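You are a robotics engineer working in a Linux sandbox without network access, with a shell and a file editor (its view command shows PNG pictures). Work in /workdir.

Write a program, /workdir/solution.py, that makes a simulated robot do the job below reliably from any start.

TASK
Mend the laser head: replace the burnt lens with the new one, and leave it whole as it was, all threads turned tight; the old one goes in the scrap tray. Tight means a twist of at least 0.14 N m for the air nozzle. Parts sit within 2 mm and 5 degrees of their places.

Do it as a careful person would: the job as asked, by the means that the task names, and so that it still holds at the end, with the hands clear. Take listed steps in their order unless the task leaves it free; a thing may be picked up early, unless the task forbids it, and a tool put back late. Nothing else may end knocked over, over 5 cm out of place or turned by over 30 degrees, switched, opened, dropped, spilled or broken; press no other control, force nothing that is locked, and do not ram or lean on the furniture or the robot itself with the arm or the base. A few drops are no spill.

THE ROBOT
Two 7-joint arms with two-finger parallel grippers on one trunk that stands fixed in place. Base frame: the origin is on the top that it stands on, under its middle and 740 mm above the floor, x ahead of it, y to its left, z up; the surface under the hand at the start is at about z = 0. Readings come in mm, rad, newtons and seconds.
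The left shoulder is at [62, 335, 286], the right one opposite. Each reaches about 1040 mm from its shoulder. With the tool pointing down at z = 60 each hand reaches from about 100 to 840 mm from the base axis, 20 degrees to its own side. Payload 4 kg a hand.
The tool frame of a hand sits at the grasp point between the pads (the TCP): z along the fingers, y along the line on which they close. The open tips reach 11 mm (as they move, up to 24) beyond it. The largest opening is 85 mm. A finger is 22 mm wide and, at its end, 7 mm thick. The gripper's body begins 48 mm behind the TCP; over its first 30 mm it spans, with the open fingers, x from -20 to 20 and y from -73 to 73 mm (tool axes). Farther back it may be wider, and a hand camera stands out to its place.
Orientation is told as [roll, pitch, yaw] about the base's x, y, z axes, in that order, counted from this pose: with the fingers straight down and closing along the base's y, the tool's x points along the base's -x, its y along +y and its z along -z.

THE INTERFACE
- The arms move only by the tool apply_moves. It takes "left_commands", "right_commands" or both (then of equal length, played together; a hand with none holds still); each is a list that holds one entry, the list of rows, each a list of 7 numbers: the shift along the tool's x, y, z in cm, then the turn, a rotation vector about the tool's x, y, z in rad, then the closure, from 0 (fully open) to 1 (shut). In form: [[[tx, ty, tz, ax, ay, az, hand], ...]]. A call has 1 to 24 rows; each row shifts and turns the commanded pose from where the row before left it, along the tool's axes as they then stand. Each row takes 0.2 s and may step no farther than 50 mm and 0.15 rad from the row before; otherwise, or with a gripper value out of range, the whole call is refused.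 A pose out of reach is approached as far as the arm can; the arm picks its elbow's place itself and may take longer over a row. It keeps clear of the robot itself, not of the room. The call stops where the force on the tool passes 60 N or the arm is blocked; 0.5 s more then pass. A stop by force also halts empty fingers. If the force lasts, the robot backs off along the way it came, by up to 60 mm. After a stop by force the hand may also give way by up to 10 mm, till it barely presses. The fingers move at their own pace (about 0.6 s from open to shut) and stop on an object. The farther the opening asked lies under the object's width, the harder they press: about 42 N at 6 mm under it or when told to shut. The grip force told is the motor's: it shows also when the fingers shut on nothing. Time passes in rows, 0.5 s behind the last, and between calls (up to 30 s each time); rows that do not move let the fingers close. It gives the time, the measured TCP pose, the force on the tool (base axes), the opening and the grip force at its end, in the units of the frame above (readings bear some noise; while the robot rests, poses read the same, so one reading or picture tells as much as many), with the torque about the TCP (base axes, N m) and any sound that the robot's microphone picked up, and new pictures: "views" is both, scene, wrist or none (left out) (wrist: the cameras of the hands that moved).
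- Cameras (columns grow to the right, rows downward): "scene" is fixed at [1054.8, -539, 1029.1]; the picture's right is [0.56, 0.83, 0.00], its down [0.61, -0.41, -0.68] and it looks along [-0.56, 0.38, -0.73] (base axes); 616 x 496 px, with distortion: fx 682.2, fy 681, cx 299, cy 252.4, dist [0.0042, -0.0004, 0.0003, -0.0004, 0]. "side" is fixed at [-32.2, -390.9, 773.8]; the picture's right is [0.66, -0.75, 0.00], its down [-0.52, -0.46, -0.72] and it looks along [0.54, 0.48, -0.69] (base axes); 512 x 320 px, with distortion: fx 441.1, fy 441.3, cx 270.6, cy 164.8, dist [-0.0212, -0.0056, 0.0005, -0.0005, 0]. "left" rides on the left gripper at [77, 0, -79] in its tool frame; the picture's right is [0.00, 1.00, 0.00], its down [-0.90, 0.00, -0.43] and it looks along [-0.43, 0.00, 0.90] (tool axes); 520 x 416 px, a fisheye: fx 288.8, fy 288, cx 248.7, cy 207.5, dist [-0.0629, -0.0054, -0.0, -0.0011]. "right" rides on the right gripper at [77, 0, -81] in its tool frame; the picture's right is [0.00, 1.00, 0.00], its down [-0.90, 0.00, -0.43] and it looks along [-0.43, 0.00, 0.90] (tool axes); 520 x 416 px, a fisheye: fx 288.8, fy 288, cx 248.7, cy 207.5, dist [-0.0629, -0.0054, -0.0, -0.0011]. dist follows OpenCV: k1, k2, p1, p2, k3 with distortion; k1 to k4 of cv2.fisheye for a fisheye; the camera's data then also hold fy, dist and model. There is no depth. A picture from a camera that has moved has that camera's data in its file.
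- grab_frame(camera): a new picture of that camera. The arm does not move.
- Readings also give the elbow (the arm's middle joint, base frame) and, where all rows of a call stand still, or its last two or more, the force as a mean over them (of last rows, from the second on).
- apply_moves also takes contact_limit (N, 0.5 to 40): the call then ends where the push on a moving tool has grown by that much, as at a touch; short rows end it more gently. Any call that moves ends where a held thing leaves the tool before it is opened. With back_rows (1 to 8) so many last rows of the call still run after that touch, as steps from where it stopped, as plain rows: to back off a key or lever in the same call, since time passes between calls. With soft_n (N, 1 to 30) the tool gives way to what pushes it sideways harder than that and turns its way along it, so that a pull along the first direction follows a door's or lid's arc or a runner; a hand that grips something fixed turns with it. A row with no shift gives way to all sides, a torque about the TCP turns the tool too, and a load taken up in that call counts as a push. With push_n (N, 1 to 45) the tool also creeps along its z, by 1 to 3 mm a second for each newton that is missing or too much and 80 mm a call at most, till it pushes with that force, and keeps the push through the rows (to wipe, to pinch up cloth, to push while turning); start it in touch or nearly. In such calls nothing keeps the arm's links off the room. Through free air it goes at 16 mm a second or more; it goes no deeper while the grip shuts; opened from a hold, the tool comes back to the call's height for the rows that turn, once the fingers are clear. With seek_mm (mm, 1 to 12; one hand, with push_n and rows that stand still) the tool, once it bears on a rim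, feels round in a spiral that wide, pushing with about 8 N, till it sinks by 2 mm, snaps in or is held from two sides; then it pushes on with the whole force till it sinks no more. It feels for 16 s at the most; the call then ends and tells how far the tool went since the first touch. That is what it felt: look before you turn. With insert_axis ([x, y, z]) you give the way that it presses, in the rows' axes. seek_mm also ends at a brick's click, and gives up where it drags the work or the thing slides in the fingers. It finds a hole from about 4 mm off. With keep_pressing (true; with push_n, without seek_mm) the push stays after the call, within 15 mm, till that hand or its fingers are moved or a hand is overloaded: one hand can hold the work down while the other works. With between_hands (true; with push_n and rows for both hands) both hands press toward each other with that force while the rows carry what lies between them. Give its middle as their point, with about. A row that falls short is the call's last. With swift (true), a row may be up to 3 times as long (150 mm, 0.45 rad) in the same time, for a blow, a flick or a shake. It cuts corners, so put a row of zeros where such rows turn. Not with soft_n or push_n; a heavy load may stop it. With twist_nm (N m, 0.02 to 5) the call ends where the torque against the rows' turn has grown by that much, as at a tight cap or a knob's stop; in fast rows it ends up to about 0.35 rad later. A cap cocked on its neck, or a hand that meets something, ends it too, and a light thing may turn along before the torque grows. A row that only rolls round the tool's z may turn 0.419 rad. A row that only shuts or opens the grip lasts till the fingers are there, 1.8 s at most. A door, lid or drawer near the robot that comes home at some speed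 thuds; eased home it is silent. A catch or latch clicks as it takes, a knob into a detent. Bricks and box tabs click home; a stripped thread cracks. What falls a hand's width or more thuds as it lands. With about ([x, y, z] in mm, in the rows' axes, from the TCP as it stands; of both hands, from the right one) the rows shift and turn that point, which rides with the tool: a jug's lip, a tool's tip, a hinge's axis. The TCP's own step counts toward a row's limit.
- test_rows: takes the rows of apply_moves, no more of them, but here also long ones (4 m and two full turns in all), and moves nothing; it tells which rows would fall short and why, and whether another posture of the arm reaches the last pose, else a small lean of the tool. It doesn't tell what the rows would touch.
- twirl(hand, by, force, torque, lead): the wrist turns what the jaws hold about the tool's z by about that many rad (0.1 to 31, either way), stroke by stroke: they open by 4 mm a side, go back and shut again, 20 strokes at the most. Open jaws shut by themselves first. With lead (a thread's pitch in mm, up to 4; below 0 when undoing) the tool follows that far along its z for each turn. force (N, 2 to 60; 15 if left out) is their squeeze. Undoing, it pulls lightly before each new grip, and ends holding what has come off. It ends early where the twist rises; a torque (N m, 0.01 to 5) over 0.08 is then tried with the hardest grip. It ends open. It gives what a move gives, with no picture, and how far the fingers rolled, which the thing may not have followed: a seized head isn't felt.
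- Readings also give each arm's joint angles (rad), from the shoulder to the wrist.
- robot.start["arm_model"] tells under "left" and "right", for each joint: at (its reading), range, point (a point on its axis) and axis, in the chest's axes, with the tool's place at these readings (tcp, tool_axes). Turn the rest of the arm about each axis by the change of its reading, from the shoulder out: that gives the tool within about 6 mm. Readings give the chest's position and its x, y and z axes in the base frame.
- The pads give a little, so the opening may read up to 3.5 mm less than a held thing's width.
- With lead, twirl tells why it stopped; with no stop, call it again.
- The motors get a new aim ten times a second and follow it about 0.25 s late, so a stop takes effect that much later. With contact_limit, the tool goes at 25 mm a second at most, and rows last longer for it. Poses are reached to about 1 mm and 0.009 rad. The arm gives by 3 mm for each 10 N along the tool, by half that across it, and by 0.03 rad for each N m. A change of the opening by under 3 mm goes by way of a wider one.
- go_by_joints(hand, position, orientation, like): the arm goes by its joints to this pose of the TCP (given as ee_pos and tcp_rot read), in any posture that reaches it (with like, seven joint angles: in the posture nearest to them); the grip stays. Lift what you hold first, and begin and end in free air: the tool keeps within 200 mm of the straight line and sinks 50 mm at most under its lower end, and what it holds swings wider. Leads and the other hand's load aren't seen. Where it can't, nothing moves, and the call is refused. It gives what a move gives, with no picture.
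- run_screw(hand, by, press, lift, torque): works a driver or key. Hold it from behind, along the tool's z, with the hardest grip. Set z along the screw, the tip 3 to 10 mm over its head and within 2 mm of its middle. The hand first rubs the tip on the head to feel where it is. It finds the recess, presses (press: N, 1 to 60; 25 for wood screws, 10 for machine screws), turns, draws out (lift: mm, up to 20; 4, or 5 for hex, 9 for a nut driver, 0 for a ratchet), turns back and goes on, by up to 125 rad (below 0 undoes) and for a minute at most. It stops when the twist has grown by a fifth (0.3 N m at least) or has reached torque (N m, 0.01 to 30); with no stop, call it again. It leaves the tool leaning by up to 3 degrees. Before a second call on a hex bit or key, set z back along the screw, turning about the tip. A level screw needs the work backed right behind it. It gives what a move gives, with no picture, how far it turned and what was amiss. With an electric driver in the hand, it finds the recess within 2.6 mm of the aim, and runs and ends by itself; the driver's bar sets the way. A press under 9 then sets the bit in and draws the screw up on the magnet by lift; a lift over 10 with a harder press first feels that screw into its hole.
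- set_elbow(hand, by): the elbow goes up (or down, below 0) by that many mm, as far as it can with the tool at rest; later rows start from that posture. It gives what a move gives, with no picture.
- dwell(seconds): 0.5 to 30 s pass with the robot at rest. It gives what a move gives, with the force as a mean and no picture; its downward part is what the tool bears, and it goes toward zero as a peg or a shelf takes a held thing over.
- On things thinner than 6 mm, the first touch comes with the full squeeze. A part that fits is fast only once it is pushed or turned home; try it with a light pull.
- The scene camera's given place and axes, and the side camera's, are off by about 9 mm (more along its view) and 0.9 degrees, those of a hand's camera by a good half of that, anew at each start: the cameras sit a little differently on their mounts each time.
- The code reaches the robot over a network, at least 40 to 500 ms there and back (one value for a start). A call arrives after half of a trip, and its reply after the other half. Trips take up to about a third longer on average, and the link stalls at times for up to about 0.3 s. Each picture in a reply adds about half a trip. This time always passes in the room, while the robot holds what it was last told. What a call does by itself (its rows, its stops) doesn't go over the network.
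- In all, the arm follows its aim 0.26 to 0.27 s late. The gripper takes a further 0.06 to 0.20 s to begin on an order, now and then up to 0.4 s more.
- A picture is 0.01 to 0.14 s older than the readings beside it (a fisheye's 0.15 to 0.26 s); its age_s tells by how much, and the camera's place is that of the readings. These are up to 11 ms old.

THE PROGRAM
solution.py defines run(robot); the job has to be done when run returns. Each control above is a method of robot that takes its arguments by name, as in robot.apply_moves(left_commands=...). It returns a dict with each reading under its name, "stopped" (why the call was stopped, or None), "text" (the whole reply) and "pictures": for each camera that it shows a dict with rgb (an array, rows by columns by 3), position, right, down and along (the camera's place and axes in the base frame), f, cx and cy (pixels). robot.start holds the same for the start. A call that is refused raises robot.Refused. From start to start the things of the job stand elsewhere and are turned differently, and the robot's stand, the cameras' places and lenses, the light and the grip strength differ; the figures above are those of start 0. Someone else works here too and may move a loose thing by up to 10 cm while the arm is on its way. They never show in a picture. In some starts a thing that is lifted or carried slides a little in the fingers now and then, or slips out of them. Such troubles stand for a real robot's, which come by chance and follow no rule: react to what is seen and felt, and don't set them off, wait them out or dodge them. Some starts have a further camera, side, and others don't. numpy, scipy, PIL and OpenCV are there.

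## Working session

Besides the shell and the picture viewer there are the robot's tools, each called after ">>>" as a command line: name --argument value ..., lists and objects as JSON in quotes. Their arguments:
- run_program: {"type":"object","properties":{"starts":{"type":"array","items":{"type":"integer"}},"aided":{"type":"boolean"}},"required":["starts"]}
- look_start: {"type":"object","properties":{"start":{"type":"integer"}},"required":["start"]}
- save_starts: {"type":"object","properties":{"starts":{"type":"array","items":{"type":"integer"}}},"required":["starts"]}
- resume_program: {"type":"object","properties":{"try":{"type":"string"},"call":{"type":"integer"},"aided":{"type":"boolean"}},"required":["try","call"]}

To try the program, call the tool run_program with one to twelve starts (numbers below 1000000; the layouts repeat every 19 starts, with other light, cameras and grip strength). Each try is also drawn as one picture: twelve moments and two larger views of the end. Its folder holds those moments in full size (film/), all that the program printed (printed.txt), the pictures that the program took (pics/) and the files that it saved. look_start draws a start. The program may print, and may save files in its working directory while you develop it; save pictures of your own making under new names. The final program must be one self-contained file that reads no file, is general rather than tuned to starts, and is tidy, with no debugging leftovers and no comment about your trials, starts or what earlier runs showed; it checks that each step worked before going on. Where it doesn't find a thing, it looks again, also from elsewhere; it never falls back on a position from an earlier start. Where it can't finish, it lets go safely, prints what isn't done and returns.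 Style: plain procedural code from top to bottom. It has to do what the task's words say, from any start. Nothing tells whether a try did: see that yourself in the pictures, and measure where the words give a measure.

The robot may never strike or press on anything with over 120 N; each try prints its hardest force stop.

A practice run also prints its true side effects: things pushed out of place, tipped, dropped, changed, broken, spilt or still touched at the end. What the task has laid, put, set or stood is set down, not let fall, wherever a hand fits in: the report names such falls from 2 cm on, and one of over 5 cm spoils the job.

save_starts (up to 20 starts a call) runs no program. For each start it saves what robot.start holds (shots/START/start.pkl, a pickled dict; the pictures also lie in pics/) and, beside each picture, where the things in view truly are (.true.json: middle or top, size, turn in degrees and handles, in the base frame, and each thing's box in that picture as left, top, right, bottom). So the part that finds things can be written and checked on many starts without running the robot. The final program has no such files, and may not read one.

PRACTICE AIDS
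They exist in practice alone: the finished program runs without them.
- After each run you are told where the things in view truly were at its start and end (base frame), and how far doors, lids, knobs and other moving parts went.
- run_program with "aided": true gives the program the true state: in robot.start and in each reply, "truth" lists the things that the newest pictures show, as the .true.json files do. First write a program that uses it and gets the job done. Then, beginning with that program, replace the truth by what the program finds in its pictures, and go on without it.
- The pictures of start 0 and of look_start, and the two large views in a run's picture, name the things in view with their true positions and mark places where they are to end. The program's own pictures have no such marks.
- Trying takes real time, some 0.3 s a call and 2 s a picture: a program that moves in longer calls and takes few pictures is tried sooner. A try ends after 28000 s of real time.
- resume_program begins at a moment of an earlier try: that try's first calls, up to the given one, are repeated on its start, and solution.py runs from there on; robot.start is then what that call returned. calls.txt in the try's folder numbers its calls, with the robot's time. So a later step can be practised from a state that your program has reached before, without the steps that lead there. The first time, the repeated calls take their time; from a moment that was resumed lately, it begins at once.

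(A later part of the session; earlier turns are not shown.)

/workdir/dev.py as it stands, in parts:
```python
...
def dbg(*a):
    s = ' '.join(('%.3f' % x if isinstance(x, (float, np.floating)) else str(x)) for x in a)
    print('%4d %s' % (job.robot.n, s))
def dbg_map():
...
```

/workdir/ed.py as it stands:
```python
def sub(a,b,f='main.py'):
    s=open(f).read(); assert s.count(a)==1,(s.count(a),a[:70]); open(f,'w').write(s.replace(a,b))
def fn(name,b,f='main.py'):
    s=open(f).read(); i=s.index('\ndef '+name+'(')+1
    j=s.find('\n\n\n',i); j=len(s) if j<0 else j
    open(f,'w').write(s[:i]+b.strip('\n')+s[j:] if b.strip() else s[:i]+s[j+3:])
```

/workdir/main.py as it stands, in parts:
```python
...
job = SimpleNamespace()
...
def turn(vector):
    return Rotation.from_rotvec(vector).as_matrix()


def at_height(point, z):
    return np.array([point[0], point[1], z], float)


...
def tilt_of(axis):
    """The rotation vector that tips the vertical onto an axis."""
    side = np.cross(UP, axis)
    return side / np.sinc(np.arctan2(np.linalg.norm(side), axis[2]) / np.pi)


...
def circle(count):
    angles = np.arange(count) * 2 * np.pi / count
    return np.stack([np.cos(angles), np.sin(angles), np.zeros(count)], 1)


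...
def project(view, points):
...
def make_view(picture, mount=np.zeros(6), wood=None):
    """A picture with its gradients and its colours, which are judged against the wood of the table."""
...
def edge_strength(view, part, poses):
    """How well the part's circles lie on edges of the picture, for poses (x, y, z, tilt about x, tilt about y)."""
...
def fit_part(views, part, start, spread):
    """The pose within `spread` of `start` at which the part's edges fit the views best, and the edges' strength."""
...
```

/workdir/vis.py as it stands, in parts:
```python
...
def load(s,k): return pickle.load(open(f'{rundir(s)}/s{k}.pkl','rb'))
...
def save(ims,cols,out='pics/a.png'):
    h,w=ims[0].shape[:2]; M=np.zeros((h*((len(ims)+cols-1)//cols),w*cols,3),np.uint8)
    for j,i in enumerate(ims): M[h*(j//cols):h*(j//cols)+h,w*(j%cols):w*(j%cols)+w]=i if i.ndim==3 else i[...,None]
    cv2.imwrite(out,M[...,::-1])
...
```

>>> run_program --starts '[7]' --aided true

```text
start 7: the program ran to its end; ended at 289 s after 203 calls; force stops 0; side effects: none; picture: runs/020_start7/film.png
truly, at the start (base frame, mm): new lens middle [381.0, 208.0, 9.0], turned 123.0 degrees; air nozzle middle [287.0, 228.0, 102.0], turned -96.0 degrees; head scrap top [253.0, -19.0, 4.0], turned -36.0 degrees; leaflet middle [546.0, 248.0, 133.0], turned -96.0 degrees; scrap tray middle [253.0, -19.0, 11.0], turned -36.0 degrees
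truly, at the end (base frame, mm): new lens middle [287.0, 229.0, 79.0], turned 124.0 degrees; spacer ring middle [369.0, -40.0, 9.0], turned -96.0 degrees; air ring middle [332.0, 125.0, 9.0], turned 73.0 degrees; air nozzle middle [196.0, 148.0, 37.0], turned -50.0 degrees; burnt lens middle [252.0, -18.0, 13.0], turned -16.0 degrees; head scrap top [253.0, -19.0, 4.0], turned -36.0 degrees; leaflet middle [546.0, 248.0, 133.0], turned -96.0 degrees; scrap tray middle [253.0, -19.0, 11.0], turned -36.0 degrees
0 == take the spacer off t 183.100 real 173
 111   pose [287.05 229.07 113.5 ] yaw 2.618 tilt [ 0. -0.] cost -19.999 rank 0
 115   is_at spacer [ 0.26 -0.39  0.  ] [0.03 0.04] edge 8.798 colour 1.000
 122   grip spacer 29.900 18.800 hold [-0.05  0.   14.1 ] 0.002 [0.1, 0.1, 0.0]
 124   hold spacer expected [-0.05  0.   14.1 ] 0.002 diff [ 1.84  0.33 -1.41] 0.016 0.057 edge 8.529
 127   pose [368.01 -40.01  31.1 ] yaw 2.618 tilt [-0. -0.] cost -19.998 rank 0
 130   hold spacer expected [-0.05  0.   14.1 ] 0.002 diff [ 1.66  0.34 -1.27] -0.009 0.014 edge 8.082
 135   set down [ 0.3  -0.19  0.  ] 0.800
 137 == put the burnt lens in the scrap tray t 212.700 real 204
 138   pose [287.05 229.07 101.5 ] yaw 2.618 tilt [ 0. -0.] cost -19.999 rank 0
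 142   is_at burnt lens [-0.01 -0.51  0.  ] [ 0.04 -0.01] edge 8.207 colour 1.000
 151   grip burnt lens 30.000 18.100 hold [ 0.56  0.   14.5 ] 0.001 [0.6, -0.6, 1.0]
 153   hold burnt lens expected [ 0.56  0.   14.5 ] 0.001 diff [ 0.27 -0.19 -1.03] 0.003 -0.004 edge 6.938
 156   pose [192.    24.23 170.  ] yaw 2.618 tilt [ 0. -0.] cost -19.999 rank 0
 159   tray [253.84 -18.18] [ 84.55 108.81] 53.973 8740.000
 160   pose [253.47 -18.63  35.5 ] yaw -2.269 tilt [ 0. -0.] cost -18.095 rank 0
 163   hold burnt lens expected [ 0.56  0.   14.5 ] 0.001 diff [ 1.11 -0.62 -0.78] 0.027 -0.043 edge 7.246
 168   in tray [-1.48  0.75 -0.2 ] 1.200
 170 == fit the new lens t 252.300 real 239
 171   pose [335.14 155.29 170.  ] yaw -2.269 tilt [ 0. -0.] cost -19.998 rank 0
 174   see new lens [382.01 208.56  17.  ] match 0.992 [381.36 209.32  17.  ] edge 6.520
 175   pose [381.36 209.32  31.5 ] yaw -0.698 tilt [ 0. -0.] cost -19.214 rank 0
 179   two views [381.16 209.15  15.93  -0.03  -0.02] 7.131
 179   top [380.65 209.51  17.  ] level True
 184   grip new lens 29.500 23.000 hold [-0.42  0.   14.2 ] 0.000 [0.5, -0.4, -0.5]
 186   hold new lens expected [-0.42  0.   14.2 ] 0.000 diff [-2.31  1.    1.74] -0.064 0.003 edge 7.266
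 188   pose [284.18 231.48 102.74] yaw -0.698 tilt [-0.04 -0.05] cost -19.999 rank 0
 191   hold new lens expected [-2.73  0.   15.95] -0.064 diff [-0.62  0.85  0.61] -0.022 -0.021 edge 8.594
 193   above [-0.03  0.21  8.26]
 197   down [ 0.06 -0.21 -1.54] [0.3, -0.6, -0.1]
 201   is_at new lens [-0.06  1.35  0.  ] [-0.05  0.09] edge 9.158 colour 1.000
Stopped: the new lens does not sit right. Not done: fit the new lens; fit the spacer; fit the air ring; screw the air nozzle on tight
 203 end t 289.400 real 274
```

```bash
cd /workdir; python - <<'E'
from ed import *
sub("    print('%4d %s' % (job.robot.n, s))","    with open('log.txt', 'a') as f: f.write('%4d %s\\n' % (job.robot.n, s))\n    if s[:1].isupper() or s.startswith('end'): print('%4d %s' % (job.robot.n, s[:150]))",'dev.py')
E
head -n 62 runs/020_start7/printed.txt | cut -c1-190; cat runs/020_start7/pics/186_right.json | tr -d ' \n'; ls runs/020_start7/pics | grep png | tr '\n' ' '
```

```text
   0 == find the laser head t 0.000 real 0
   1 left [324.1, 500.4, 449.7] [62.3, 339.7, 706.6] None
   8 head [284. 224.   0.] [288. 228. 139.]
  29   residuals [-0.31 -0.01  0.07 -0.42  0.1   0.11 -0.5   0.1   0.02  0.01  0.03 -0.08  0.21  0.09]
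  29 calibrated [287.05 229.07 139.  ] [ 2.14 -2.64  6.4 ] [-8.55 -6.09  4.  ] 0.195
  29   tray [252.62 -10.77] [ 86.71 110.56] 53.531 7700.000
  29   see new lens [379.55 209.07  17.  ] match 0.994 [380.13 208.92  17.  ] edge 8.629
  29 == take the air nozzle off t 49.900 real 45
  38   grip air nozzle 41.500 22.000 hold [  0.82  -0.   -33.6 ] 0.007 [-1.7, -2.2, 2.1]
  39   roll -0.600 -0.591 None -0.020 [285.5 228.5 105.4] [-3.0, -6.2, 2.5] j7 -0.853 [126.9, -8.9, 547.5]
  40   roll -2.800 -2.801 None -0.010 [288.  228.2 105.7] [0.4, -4.1, -0.6] j7 1.206 [335.6, -76.6, 479.8]
  42   roll 2.906 2.904 None 0.020 [286.4 229.6 105.2] [1.2, 1.1, -0.5] j7 -0.599 [35.0, 46.7, 472.9]
  44   grip air nozzle 41.600 18.200 hold [ -0.18  -0.   -33.14] 0.002 [0.2, -1.4, 0.2]
  45   roll -3.400 -3.407 None -0.050 [286.5 228.4 106.6] [-4.7, -10.2, 1.1] j7 1.653 [352.3, -77.8, 452.8]
  47   roll 3.360 3.370 None -0.010 [287.5 228.7 105.5] [0.2, -0.4, 0.2] j7 -0.524 [27.2, 51.0, 456.2]
  50   grip air nozzle 40.200 22.800 hold [  0.16  -0.   -34.38] 0.002 [-1.4, -3.2, 0.6]
  51   roll -3.400 -3.400 None 0.000 [286.7 228.3 106.2] [-0.9, -4.6, 1.8] j7 1.681 [350.2, -78.1, 451.3]
  53   roll 3.381 3.384 None -0.020 [288.  229.6 105.6] [0.7, 0.2, -0.7] j7 -0.504 [30.1, 53.2, 453.3]
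  56   grip air nozzle 41.400 18.400 hold [ -0.29  -0.   -34.42] -0.002 [-0.1, -0.2, 0.6]
  57   roll -3.400 -3.404 None 0.030 [286.8 228.5 106.9] [-2.2, 0.2, -0.2] j7 1.705 [353.3, -77.2, 447.4]
  59   roll 3.405 3.410 None -0.010 [287.6 228.7 107.3] [0.6, 0.2, -0.4] j7 -0.510 [30.9, 53.4, 456.7]
  63   grip air nozzle 41.200 22.200 hold [ -0.25  -0.   -33.37] 0.002 [0.2, -4.6, 0.9]
  64   roll -3.400 -3.406 None -0.050 [287.  228.5 108.3] [-1.9, -6.4, -0.3] j7 1.691 [350.9, -76.1, 451.6]
  66   roll 3.402 3.417 None -0.010 [285.8 230.5 108.5] [0.2, -0.3, -0.2] j7 -0.524 [30.3, 54.8, 453.7]
  69   grip air nozzle 41.900 21.800 hold [ -0.24  -0.   -33.91] -0.003 [-0.1, -1.2, 0.6]
  70   roll -2.240 -2.243 None 0.050 [287.2 228.5 108. ] [-1.2, 0.4, 0.6] j7 1.574 [66.6, 27.8, 511.3]
  71   pull [0.7 0.6 7.4] [-0.1, 0.1, -1.1] None
  73   pose [196.1  147.97  40.  ] yaw -0.349 tilt [-0. -0.] cost -19.755 rank 0
  76   hold air nozzle expected [  0.   0. -34.] -0.003 diff [-0.91  1.35 -0.23] -0.010 0.005 edge 12.959
  81   set down [ 0.09  0.27 -0.1 ] -0.800
  83 == take the air ring off t 149.700 real 135
  84   pose [287.05 229.07 125.5 ] yaw -0.349 tilt [ 0. -0.] cost -20.000 rank 0
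  88   is_at air ring [-0.14  0.4   0.  ] [0.01 0.07] edge 8.887 colour 1.000
  94   grip air ring 29.700 22.500 hold [-0.11  0.   14.2 ] -0.000 [-0.3, -0.3, -0.8]
  96   hold air ring expected [-0.11  0.   14.2 ] -0.000 diff [ 0.12  1.01 -0.58] -0.007 -0.004 edge 8.217
  99   pose [332.09 123.95  31.2 ] yaw 2.618 tilt [0. 0.] cost -18.339 rank 0
 103   hold air ring expected [-0.11  0.   14.2 ] -0.000 diff [ 1.24 -0.19 -1.81] -0.014 -0.001 edge 7.990
 108   set down [0.4  0.99 0.3 ] 0.300
 110 == take the spacer off t 183.100 real 173
 111   pose [287.05 229.07 113.5 ] yaw 2.618 tilt [ 0. -0.] cost -19.999 rank 0
 115   is_at spacer [ 0.26 -0.39  0.  ] [0.03 0.04] edge 8.798 colour 1.000
 122   grip spacer 29.900 18.800 hold [-0.05  0.   14.1 ] 0.002 [0.1, 0.1, 0.0]
 124   hold spacer expected [-0.05  0.   14.1 ] 0.002 diff [ 1.84  0.33 -1.41] 0.016 0.057 edge 8.529
 127   pose [368.01 -40.01  31.1 ] yaw 2.618 tilt [-0. -0.] cost -19.998 rank 0
 130   hold spacer expected [-0.05  0.   14.1 ] 0.002 diff [ 1.66  0.34 -1.27] -0.009 0.014 edge 8.082
 135   set down [ 0.3  -0.19  0.  ] 0.800
 137 == put the burnt lens in the scrap tray t 212.700 real 204
 138   pose [287.05 229.07 101.5 ] yaw 2.618 tilt [ 0. -0.] cost -19.999 rank 0
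 142   is_at burnt lens [-0.01 -0.51  0.  ] [ 0.04 -0.01] edge 8.207 colour 1.000
 151   grip burnt lens 30.000 18.100 hold [ 0.56  0.   14.5 ] 0.001 [0.6, -0.6, 1.0]
 153   hold burnt lens expected [ 0.56  0.   14.5 ] 0.001 diff [ 0.27 -0.19 -1.03] 0.003 -0.004 edge 6.938
 156   pose [192.    24.23 170.  ] yaw 2.618 tilt [ 0. -0.] cost -19.999 rank 0
 159   tray [253.84 -18.18] [ 84.55 108.81] 53.973 8740.000
 160   pose [253.47 -18.63  35.5 ] yaw -2.269 tilt [ 0. -0.] cost -18.095 rank 0
 163   hold burnt lens expected [ 0.56  0.   14.5 ] 0.001 diff [ 1.11 -0.62 -0.78] 0.027 -0.043 edge 7.246
 168   in tray [-1.48  0.75 -0.2 ] 1.200
 170 == fit the new lens t 252.300 real 239
 171   pose [335.14 155.29 170.  ] yaw -2.269 tilt [ 0. -0.] cost -19.998 rank 0
 174   see new lens [382.01 208.56  17.  ] match 0.992 [381.36 209.32  17.  ] edge 6.520
 175   pose [381.36 209.32  31.5 ] yaw -0.698 tilt [ 0. -0.] cost -19.214 rank 0
 179   two views [381.16 209.15  15.93  -0.03  -0.02] 7.131
 179   top [380.65 209.51  17.  ] level True
000_left.png 000_right.png 000_scene.png 000_side.png 005_right.png 010_right.png 013_right.png 017_right.png 021_right.png 024_right.png 028_right.png 031_right.png 035_right.png 096_right.png 109_right.png 118_right.png 127_right.png 140_right.png 150_right.png 156_right.png 170_right.png 181_right.png 188_right.png 193_right.png 205_right.png 210_right.png 218_right.png 223_right.png 234_right.png cat: runs/020_start7/pics/186_right.json: No such file or directory
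```

```bash
cd /workdir; df -h . | tail -1; cat runs/020_start7/pics/218_right.json | tr -d ' \n' | cut -c1-700; echo; cat > rv.py <<'E'
import main as m, numpy as np, glob, json, pickle, cv2, re, os
from vis import save
np.set_printoptions(precision=2,suppress=True,linewidth=200)
m.dbg=lambda *a:print('    ',*[round(float(x),3) if isinstance(x,(float,np.floating)) else x for x in a])
m.dbg_map=lambda:None
def rd(r): return r if '/' in str(r) else sorted(glob.glob(f'runs/{r}*'))[0]
def pics(r):
    r=rd(r); L=open(r+'/trace.txt').read().split('\n'); out={}
    fs=[f for f in sorted(glob.glob(r+'/pics/*_right.png'),key=lambda f:int(os.path.basename(f).split('_')[0])) if '/000_' not in f]
    ns=[]; last=None
    for l in L:
        if ' pic ' in l: ns.append((int(l.split()[0]),last))
        elif ' p [' in l: last=l
    fs=fs[len(fs)-len(ns):] if len(fs)>len(ns) else fs
    return {n:(f,l) for (n,l),f in zip(ns,fs)}
def picture(f):
    j=json.load(open(f[:-4]+'.json')); j=j.get('camera',j) if isinstance(j.get('camera'),dict) else j
    p={k:(np.array(v) if isinstance(v,list) else v) for k,v in j.items()}
    p['rgb']=cv2.imread(f)[...,::-1].copy(); return p
def state(r,n=10**6):
    fs=[f for f in sorted(glob.glob(rd(r)+'/state_*.pkl')) if int(f[-7:-4])<=n]
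    st=pickle.load(open(fs[-1],'rb')); vars(m.job).update(st); m.job.parts={p.name:p for p in (m.NOZZLE,m.AIR_RING,m.SPACER,m.BURNT_LENS,m.NEW_LENS)}; return st
def view(r,n,mount=None):
    st=state(r); f,l=pics(r)[n]
    v=m.make_view(picture(f),st['mount'] if mount is None else mount,st['wood_tone'])
    g=re.search(r' p (\[.*?\]) r (\[.*?\])',l); v['p']=np.array(eval(g[1])); v['R']=m.Rotation.from_euler('xyz',eval(g[2])).as_matrix()@m.DOWN
    return v
def overlay(v,part,pose,half=50,sc=4):
    c=m.project(v,pose[:3]-[0,0,5]); x0,y0=int(c[0])-half,int(c[1])-half
    A=np.array([[sc,0,-sc*x0],[0,sc,-sc*y0]],float); im=cv2.warpAffine(v['rgb'],A,(2*half*sc,2*half*sc),flags=cv2.INTER_CUBIC)
    ax=m.turn([*pose[3:],0])
    for r,d,s in part.edges:
        for q in m.project(v,pose[:3]-d*ax[:,2]+r*m.circle(24)@ax.T): cv2.circle(im,(int(round((q[0]-x0)*sc)),int(round((q[1]-y0)*sc))),1,(255,0,255),-1)
    return im
E
cat > t7.py <<'E'
from rv import *
ims=[]
for n,part in [(96,m.AIR_RING),(103,m.AIR_RING),(124,m.SPACER),(130,m.SPACER),(153,m.BURNT_LENS),(163,m.BURNT_LENS),(186,m.NEW_LENS),(191,m.NEW_LENS)]:
    v=view('020',n); top=v['p']+v['R']@[0,0,14.2]
    for sp in ([6,6,6,.3,.3],[3,3,3,.1,.1]):
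        pose,s=m.fit_part([v],part,[*top,0,0],sp)
        r=m.optimize.minimize(lambda q:-m.edge_strength(v,part,(q*[1,1,1,.05,.05])[None].repeat(2,0))[0],pose/[1,1,1,.05,.05],method='Powell')
        print(n,v['R'].T@(pose[:3]-top),pose[3:],round(s,3),'|',v['R'].T@(r.x[:3]-top),r.x[3:]*.05,round(-r.fun,3))
    ims.append(overlay(v,part,r.x*[1,1,1,.05,.05],46))
save(ims,4)
E
python t7.py
```

```text
/dev/vda        252G  2.0G   80G   3% /
{"position":[321.2,259.2,113.1],"right":[0.6413,0.7673,0.0042],"down":[0.6918,-0.5804,0.4295],"along":[0.332,-0.2725,-0.903],"f":288.8,"cx":248.7,"cy":207.5,"fy":288.0,"dist":[-0.0629,-0.0054,-0.0,-0.0011],"model":"fisheye","age_s":0.252}

96 [ 0.18  1.06 -0.8 ] [-0.01  0.01] 8.216 | [ 0.16  1.01 -0.79] [0.01 0.01] 8.274
96 [ 0.13  1.03 -0.72] [-0.01  0.01] 8.219 | [ 0.12  1.02 -0.71] [0.01 0.01] 8.281
103 [-0.21  0.03 -0.14] [-0.    0.01] 8.099 | [-0.21  0.03 -0.14] [-0.    0.01] 8.1
103 [-0.34  0.02  0.01] [0.   0.01] 8.1 | [-0.34  0.02  0.01] [0.   0.01] 8.102
124 [ 1.76  0.33 -1.48] [ 0.06 -0.01] 8.633 | [ 1.77  0.33 -1.47] [ 0.06 -0.01] 8.635
124 [ 1.66  0.31 -1.33] [ 0.06 -0.01] 8.638 | [ 1.66  0.31 -1.33] [ 0.06 -0.01] 8.638
130 [ 1.62  0.34 -1.36] [ 0.01 -0.01] 8.081 | [ 1.64  0.36 -1.36] [ 0.05 -0.02] 8.145
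130 [ 1.62  0.37 -1.38] [ 0.01 -0.01] 8.082 | [ 1.63  0.36 -1.39] [ 0.04 -0.02] 8.156
153 [ 0.9  -0.19 -0.81] [ 0. -0.] 6.939 | [ 0.9  -0.19 -0.81] [ 0. -0.] 6.94
153 [ 0.88 -0.21 -0.77] [ 0. -0.] 6.939 | [ 0.88 -0.21 -0.77] [ 0. -0.] 6.939
163 [ 1.7  -0.61 -0.53] [-0.05 -0.01] 7.245 | [ 1.7  -0.61 -0.52] [-0.05 -0.01] 7.246
163 [ 1.7  -0.6  -0.53] [-0.04 -0.01] 7.246 | [ 1.7  -0.6  -0.53] [-0.05 -0.01] 7.247
186 [-2.75  1.    1.78] [0.04 0.05] 7.267 | [-2.75  1.    1.78] [0.04 0.05] 7.267
186 [-2.74  1.01  1.76] [0.04 0.05] 7.269 | [-2.74  1.01  1.76] [0.04 0.05] 7.269
191 [-3.27  0.84  2.3 ] [0.03 0.01] 8.594 | [-3.27  0.85  2.3 ] [0.03 0.01] 8.596
191 [-3.11  0.82  2.1 ] [0.04 0.01] 8.591 | [-3.11  0.82  2.1 ] [0.04 0.01] 8.592
```

View /workdir/pics/a.png

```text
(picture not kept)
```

```bash
cd /workdir; sed -n '77,82p;104,108p;164,169p;180,184p;192,199p' runs/020_start7/trace.txt | cut -c1-250
```

```text
77 apply 4 {'contact_limit': 4.0} t 141.0 p [196.1, 148.7, 45.4] r [-0.003, 0.0, -0.351] F [-0.3, 0.1, 0.2] Tz -0.01 w 41.9 j7 2.093 el 554.0 
78 apply 6 {'contact_limit': 4.0} t 142.7 p [196.1, 148.7, 40.0] r [-0.003, 0.0, -0.351] F [0.6, -0.2, 0.6] Tz 0.0 w 41.9 j7 2.094 el 553.5 stopped in row 6 (right hand): the force on the tool changed by as much as was asked; the commanded pose now l
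79 apply 4 {'contact_limit': 4.0} t 144.1 p [196.0, 148.4, 39.9] r [0.001, 0.0, -0.351] F [-0.8, -0.3, 0.3] Tz 0.01 w 41.9 j7 2.096 el 551.9 stopped in row 4 (right hand): the force on the tool changed by as much as was asked; the commanded pose now 
80 apply 3 {'contact_limit': 4.0} t 145.3 p [196.0, 148.4, 39.9] r [0.001, 0.0, -0.351] F [-0.1, 0.3, 0.3] Tz -0.01 w 41.9 j7 2.094 el 553.3 stopped in row 3 (right hand): the force on the tool changed by as much as was asked; the commanded pose now 
81 apply 3 {'contact_limit': 4.0} t 146.5 p [196.1, 148.3, 39.9] r [0.001, 0.0, -0.351] F [0.2, 0.3, -0.8] Tz 0.01 w 41.9 j7 2.093 el 553.3 stopped in row 3 (right hand): the force on the tool changed by as much as was asked; the commanded pose now l
82 apply 1  t 147.7 p [196.0, 148.3, 39.9] r [0.001, 0.0, -0.351] F [1.0, -0.1, -0.5] Tz -0.01 w 70.0 j7 2.093 el 553.3 
104 apply 4 {'contact_limit': 4.0} t 175.1 p [331.6, 124.6, 37.3] r [0.0, -0.002, 2.62] F [0.3, 0.9, -1.0] Tz -0.02 w 29.7 j7 -0.707 el 427.4 
105 apply 7 {'contact_limit': 4.0} t 176.8 p [333.0, 124.7, 31.4] r [-0.002, -0.002, 2.62] F [0.5, -0.5, 1.3] Tz -0.02 w 29.7 j7 -0.705 el 422.4 stopped in row 6 (right hand): the force on the tool changed by as much as was asked; the commanded pose 
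106 apply 4 {'contact_limit': 4.0} t 178.0 p [332.7, 125.1, 31.4] r [-0.002, -0.002, 2.62] F [-0.3, -0.1, 1.3] Tz 0.02 w 29.7 j7 -0.705 el 424.9 stopped in row 3 (right hand): the force on the tool changed by as much as was asked; the commanded pose 
107 apply 4 {'contact_limit': 4.0} t 179.2 p [332.9, 125.0, 31.4] r [-0.002, -0.002, 2.62] F [0.1, 0.0, 0.0] Tz 0.0 w 29.7 j7 -0.705 el 424.0 stopped in row 3 (right hand): the force on the tool changed by as much as was asked; the commanded pose now
108 apply 4 {'contact_limit': 4.0} t 180.4 p [332.5, 124.9, 31.5] r [-0.002, -0.002, 2.62] F [-0.6, -0.2, 0.3] Tz -0.02 w 29.7 j7 -0.707 el 425.7 stopped in row 3 (right hand): the force on the tool changed by as much as was asked; the commanded pose
164 apply 6 {'contact_limit': 4.0} t 243.7 p [253.3, -18.2, 45.1] r [-0.002, 0.0, -2.278] F [-0.2, 0.0, -0.9] Tz 0.0 w 30.0 j7 0.201 el 634.7 
165 apply 9 {'contact_limit': 4.0} t 245.7 p [251.9, -18.0, 35.3] r [-0.002, 0.002, -2.278] F [-0.1, 0.5, -0.1] Tz 0.02 w 30.0 j7 0.208 el 631.0 stopped in row 7 (right hand): the force on the tool changed by as much as was asked; the commanded pose 
166 apply 4 {'contact_limit': 4.0} t 246.8 p [251.9, -18.0, 35.3] r [-0.002, 0.002, -2.278] F [0.3, -0.3, 1.3] Tz 0.02 w 30.0 j7 0.208 el 631.0 stopped in row 2 (right hand): the force on the tool changed by as much as was asked; the commanded pose n
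167 apply 4 {'contact_limit': 4.0} t 247.9 p [251.9, -17.9, 35.3] r [-0.002, 0.002, -2.278] F [-0.9, 1.1, 0.9] Tz 0.01 w 30.0 j7 0.206 el 631.2 stopped in row 3 (right hand): the force on the tool changed by as much as was asked; the commanded pose n
168 apply 4 {'contact_limit': 4.0} t 249.0 p [252.0, -17.9, 35.3] r [-0.002, 0.002, -2.278] F [0.5, 0.3, 1.2] Tz 0.0 w 30.0 j7 0.206 el 631.2 stopped in row 3 (right hand): the force on the tool changed by as much as was asked; the commanded pose now
169 apply 1  t 250.5 p [251.8, -17.9, 35.2] r [-0.001, 0.002, -2.272] F [-0.6, -0.5, -0.9] Tz 0.0 w 40.0 j7 0.208 el 631.2 
180 apply 1  t 264.0 p [381.3, 209.5, 62.5] r [-0.002, 0.002, -0.698] F [0.0, 0.4, -0.1] Tz 0.02 w 47.9 j7 1.421 el 520.9 
181 apply 7 {'contact_limit': 6.0} t 266.0 p [380.0, 211.4, 32.5] r [-0.002, 0.002, -0.698] F [0.3, -0.2, 0.6] Tz -0.04 w 47.9 j7 1.415 el 502.9 
182 apply 1  t 266.8 p [381.9, 209.0, 31.7] r [-0.002, -0.002, -0.698] F [1.2, -1.7, 1.1] Tz -0.02 w 47.9 j7 1.415 el 503.5 
183 apply 1  t 267.6 p [380.6, 209.7, 31.9] r [0.005, 0.0, -0.698] F [0.6, -0.4, 0.0] Tz 0.01 w 47.9 j7 1.414 el 508.7 
184 apply 1  t 269.4 p [380.1, 209.5, 31.2] r [0.003, 0.0, -0.696] F [0.5, -0.4, -0.5] Tz 0.01 w 29.5 j7 1.414 el 507.7 
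192 apply 2  t 276.6 p [284.4, 232.0, 109.1] r [0.004, -0.063, -0.702] F [0.6, 0.2, -0.4] Tz 0.01 w 29.5 j7 1.213 el 552.4 
193 apply 1  t 277.5 p [284.1, 231.6, 111.0] r [0.005, -0.063, -0.693] F [0.8, 0.0, 0.2] Tz 0.01 w 29.5 j7 1.222 el 555.3 
194 apply 6 {'contact_limit': 4.0} t 279.4 p [284.2, 231.5, 104.0] r [0.004, -0.063, -0.693] F [0.0, -0.5, 0.2] Tz -0.02 w 29.5 j7 1.22 el 549.7 stopped in row 6 (right hand): the force on the tool changed by as much as was asked; the commanded pose 
195 apply 3 {'contact_limit': 4.0} t 280.7 p [284.1, 231.3, 103.8] r [0.004, -0.063, -0.693] F [0.1, -0.4, 0.3] Tz -0.04 w 29.5 j7 1.218 el 549.7 stopped in row 3 (right hand): the force on the tool changed by as much as was asked; the commanded pose
196 apply 3 {'contact_limit': 4.0} t 282.0 p [283.9, 231.3, 103.6] r [0.004, -0.063, -0.693] F [0.0, -0.1, 1.1] Tz 0.0 w 29.5 j7 1.218 el 552.0 stopped in row 3 (right hand): the force on the tool changed by as much as was asked; the commanded pose n
197 apply 2 {'contact_limit': 4.0} t 283.3 p [284.2, 231.2, 101.2] r [0.004, -0.063, -0.693] F [0.3, -0.6, -0.1] Tz 0.0 w 29.5 j7 1.216 el 552.3 stopped in row 2 (right hand): the force on the tool changed by as much as was asked; the commanded pose 
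198 apply 1  t 284.3 p [284.2, 231.2, 101.2] r [0.004, -0.063, -0.693] F [-0.4, 0.6, -0.1] Tz 0.03 w 48.8 j7 1.216 el 552.3 
199 apply 3  t 285.5 p [283.6, 232.1, 131.6] r [0.005, -0.063, -0.693] F [-0.5, 0.1, -0.5] Tz -0.03 w 48.8 j7 1.216 el 560.2 
```

```bash
cd /workdir; cat > t8.py <<'E'
from rv import *
ims=[]
for n,part in [(96,m.AIR_RING),(103,m.AIR_RING),(124,m.SPACER),(130,m.SPACER),(153,m.BURNT_LENS),(163,m.BURNT_LENS),(186,m.NEW_LENS),(191,m.NEW_LENS),(76,m.NOZZLE)]:
    v=view('020',n); top=v['p']+v['R']@[0,0,14.2 if part is not m.NOZZLE else -34]; t=m.tilt_of(-v['R'][:,2])[:2]
    o=[]
    for sp in ([6,6,0,.3,.3],[6,6,0,0,0]):
        pose,s=m.fit_part([v],part,[*top,*t],sp); o+=[v['R'].T@(pose[:3]-top),pose[3:]-t,round(s,2)]
    print(n,part.name,*o)
for n,part in [(88,m.AIR_RING),(115,m.SPACER),(142,m.BURNT_LENS),(201,m.NEW_LENS)]:
    v=view('020',n); top=m.at_height(m.job.head,part.seat); o=[]
    for sp in ([6,6,0,.3,.3],[6,6,0,0,0]):
        pose,s=m.fit_part([v],part,[*top,0,0],sp); o+=[v['R'].T@(pose[:3]-top),pose[3:],round(s,2)]
    print(n,part.name,*o); ims.append(overlay(v,part,pose,46))
save(ims,4)
E
python t8.py; grep '^201 ' runs/020_start7/trace.txt
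```

```text
96 air ring [-0.43  1.03 -0.  ] [-0.  0.] 8.19 [-0.44  1.01 -0.  ] [0. 0.] 8.19
103 air ring [-0.33  0.02  0.  ] [-0.    0.01] 8.1 [-0.32  0.05  0.  ] [0. 0.] 7.99
124 spacer [ 0.68  0.23 -0.  ] [0.04 0.02] 8.49 [ 0.64  0.18 -0.  ] [0. 0.] 8.39
130 spacer [ 0.61  0.2  -0.  ] [ 0.03 -0.  ] 8.05 [ 0.59  0.26 -0.  ] [0. 0.] 7.97
153 burnt lens [ 0.38 -0.23  0.  ] [-0.01  0.02] 6.91 [ 0.36 -0.24  0.  ] [0. 0.] 6.89
163 burnt lens [ 1.3  -0.65  0.  ] [-0.05 -0.01] 7.22 [ 1.11 -0.18  0.  ] [0. 0.] 7.11
186 new lens [-1.45  0.75  0.  ] [0.06 0.06] 7.14 [-2.07  0.68  0.  ] [0. 0.] 6.93
191 new lens [-1.97  0.51  0.12] [0.02 0.04] 8.43 [-1.56  0.5   0.1 ] [0. 0.] 8.28
76 air nozzle [-1.34  1.34 -0.  ] [0.   0.02] 12.92 [-1.26  1.33 -0.  ] [0. 0.] 12.8
88 air ring [-0.27  0.35 -0.  ] [-0.01 -0.01] 8.75 [-0.28  0.31 -0.  ] [0. 0.] 8.72
115 spacer [0.39 0.21 0.  ] [0.03 0.03] 8.8 [0.28 0.25 0.  ] [0. 0.] 8.74
142 burnt lens [ 0.24  0.45 -0.  ] [ 0.04 -0.01] 8.21 [0.28 0.2  0.  ] [0. 0.] 8.17
201 new lens [ 0.97  0.93 -0.06] [0.05 0.11] 9.15 [ 1.18  0.61 -0.07] [0. 0.] 9.17
201 pic {'new lens': ([287.0, 229.0, 79.0], 0)}
```

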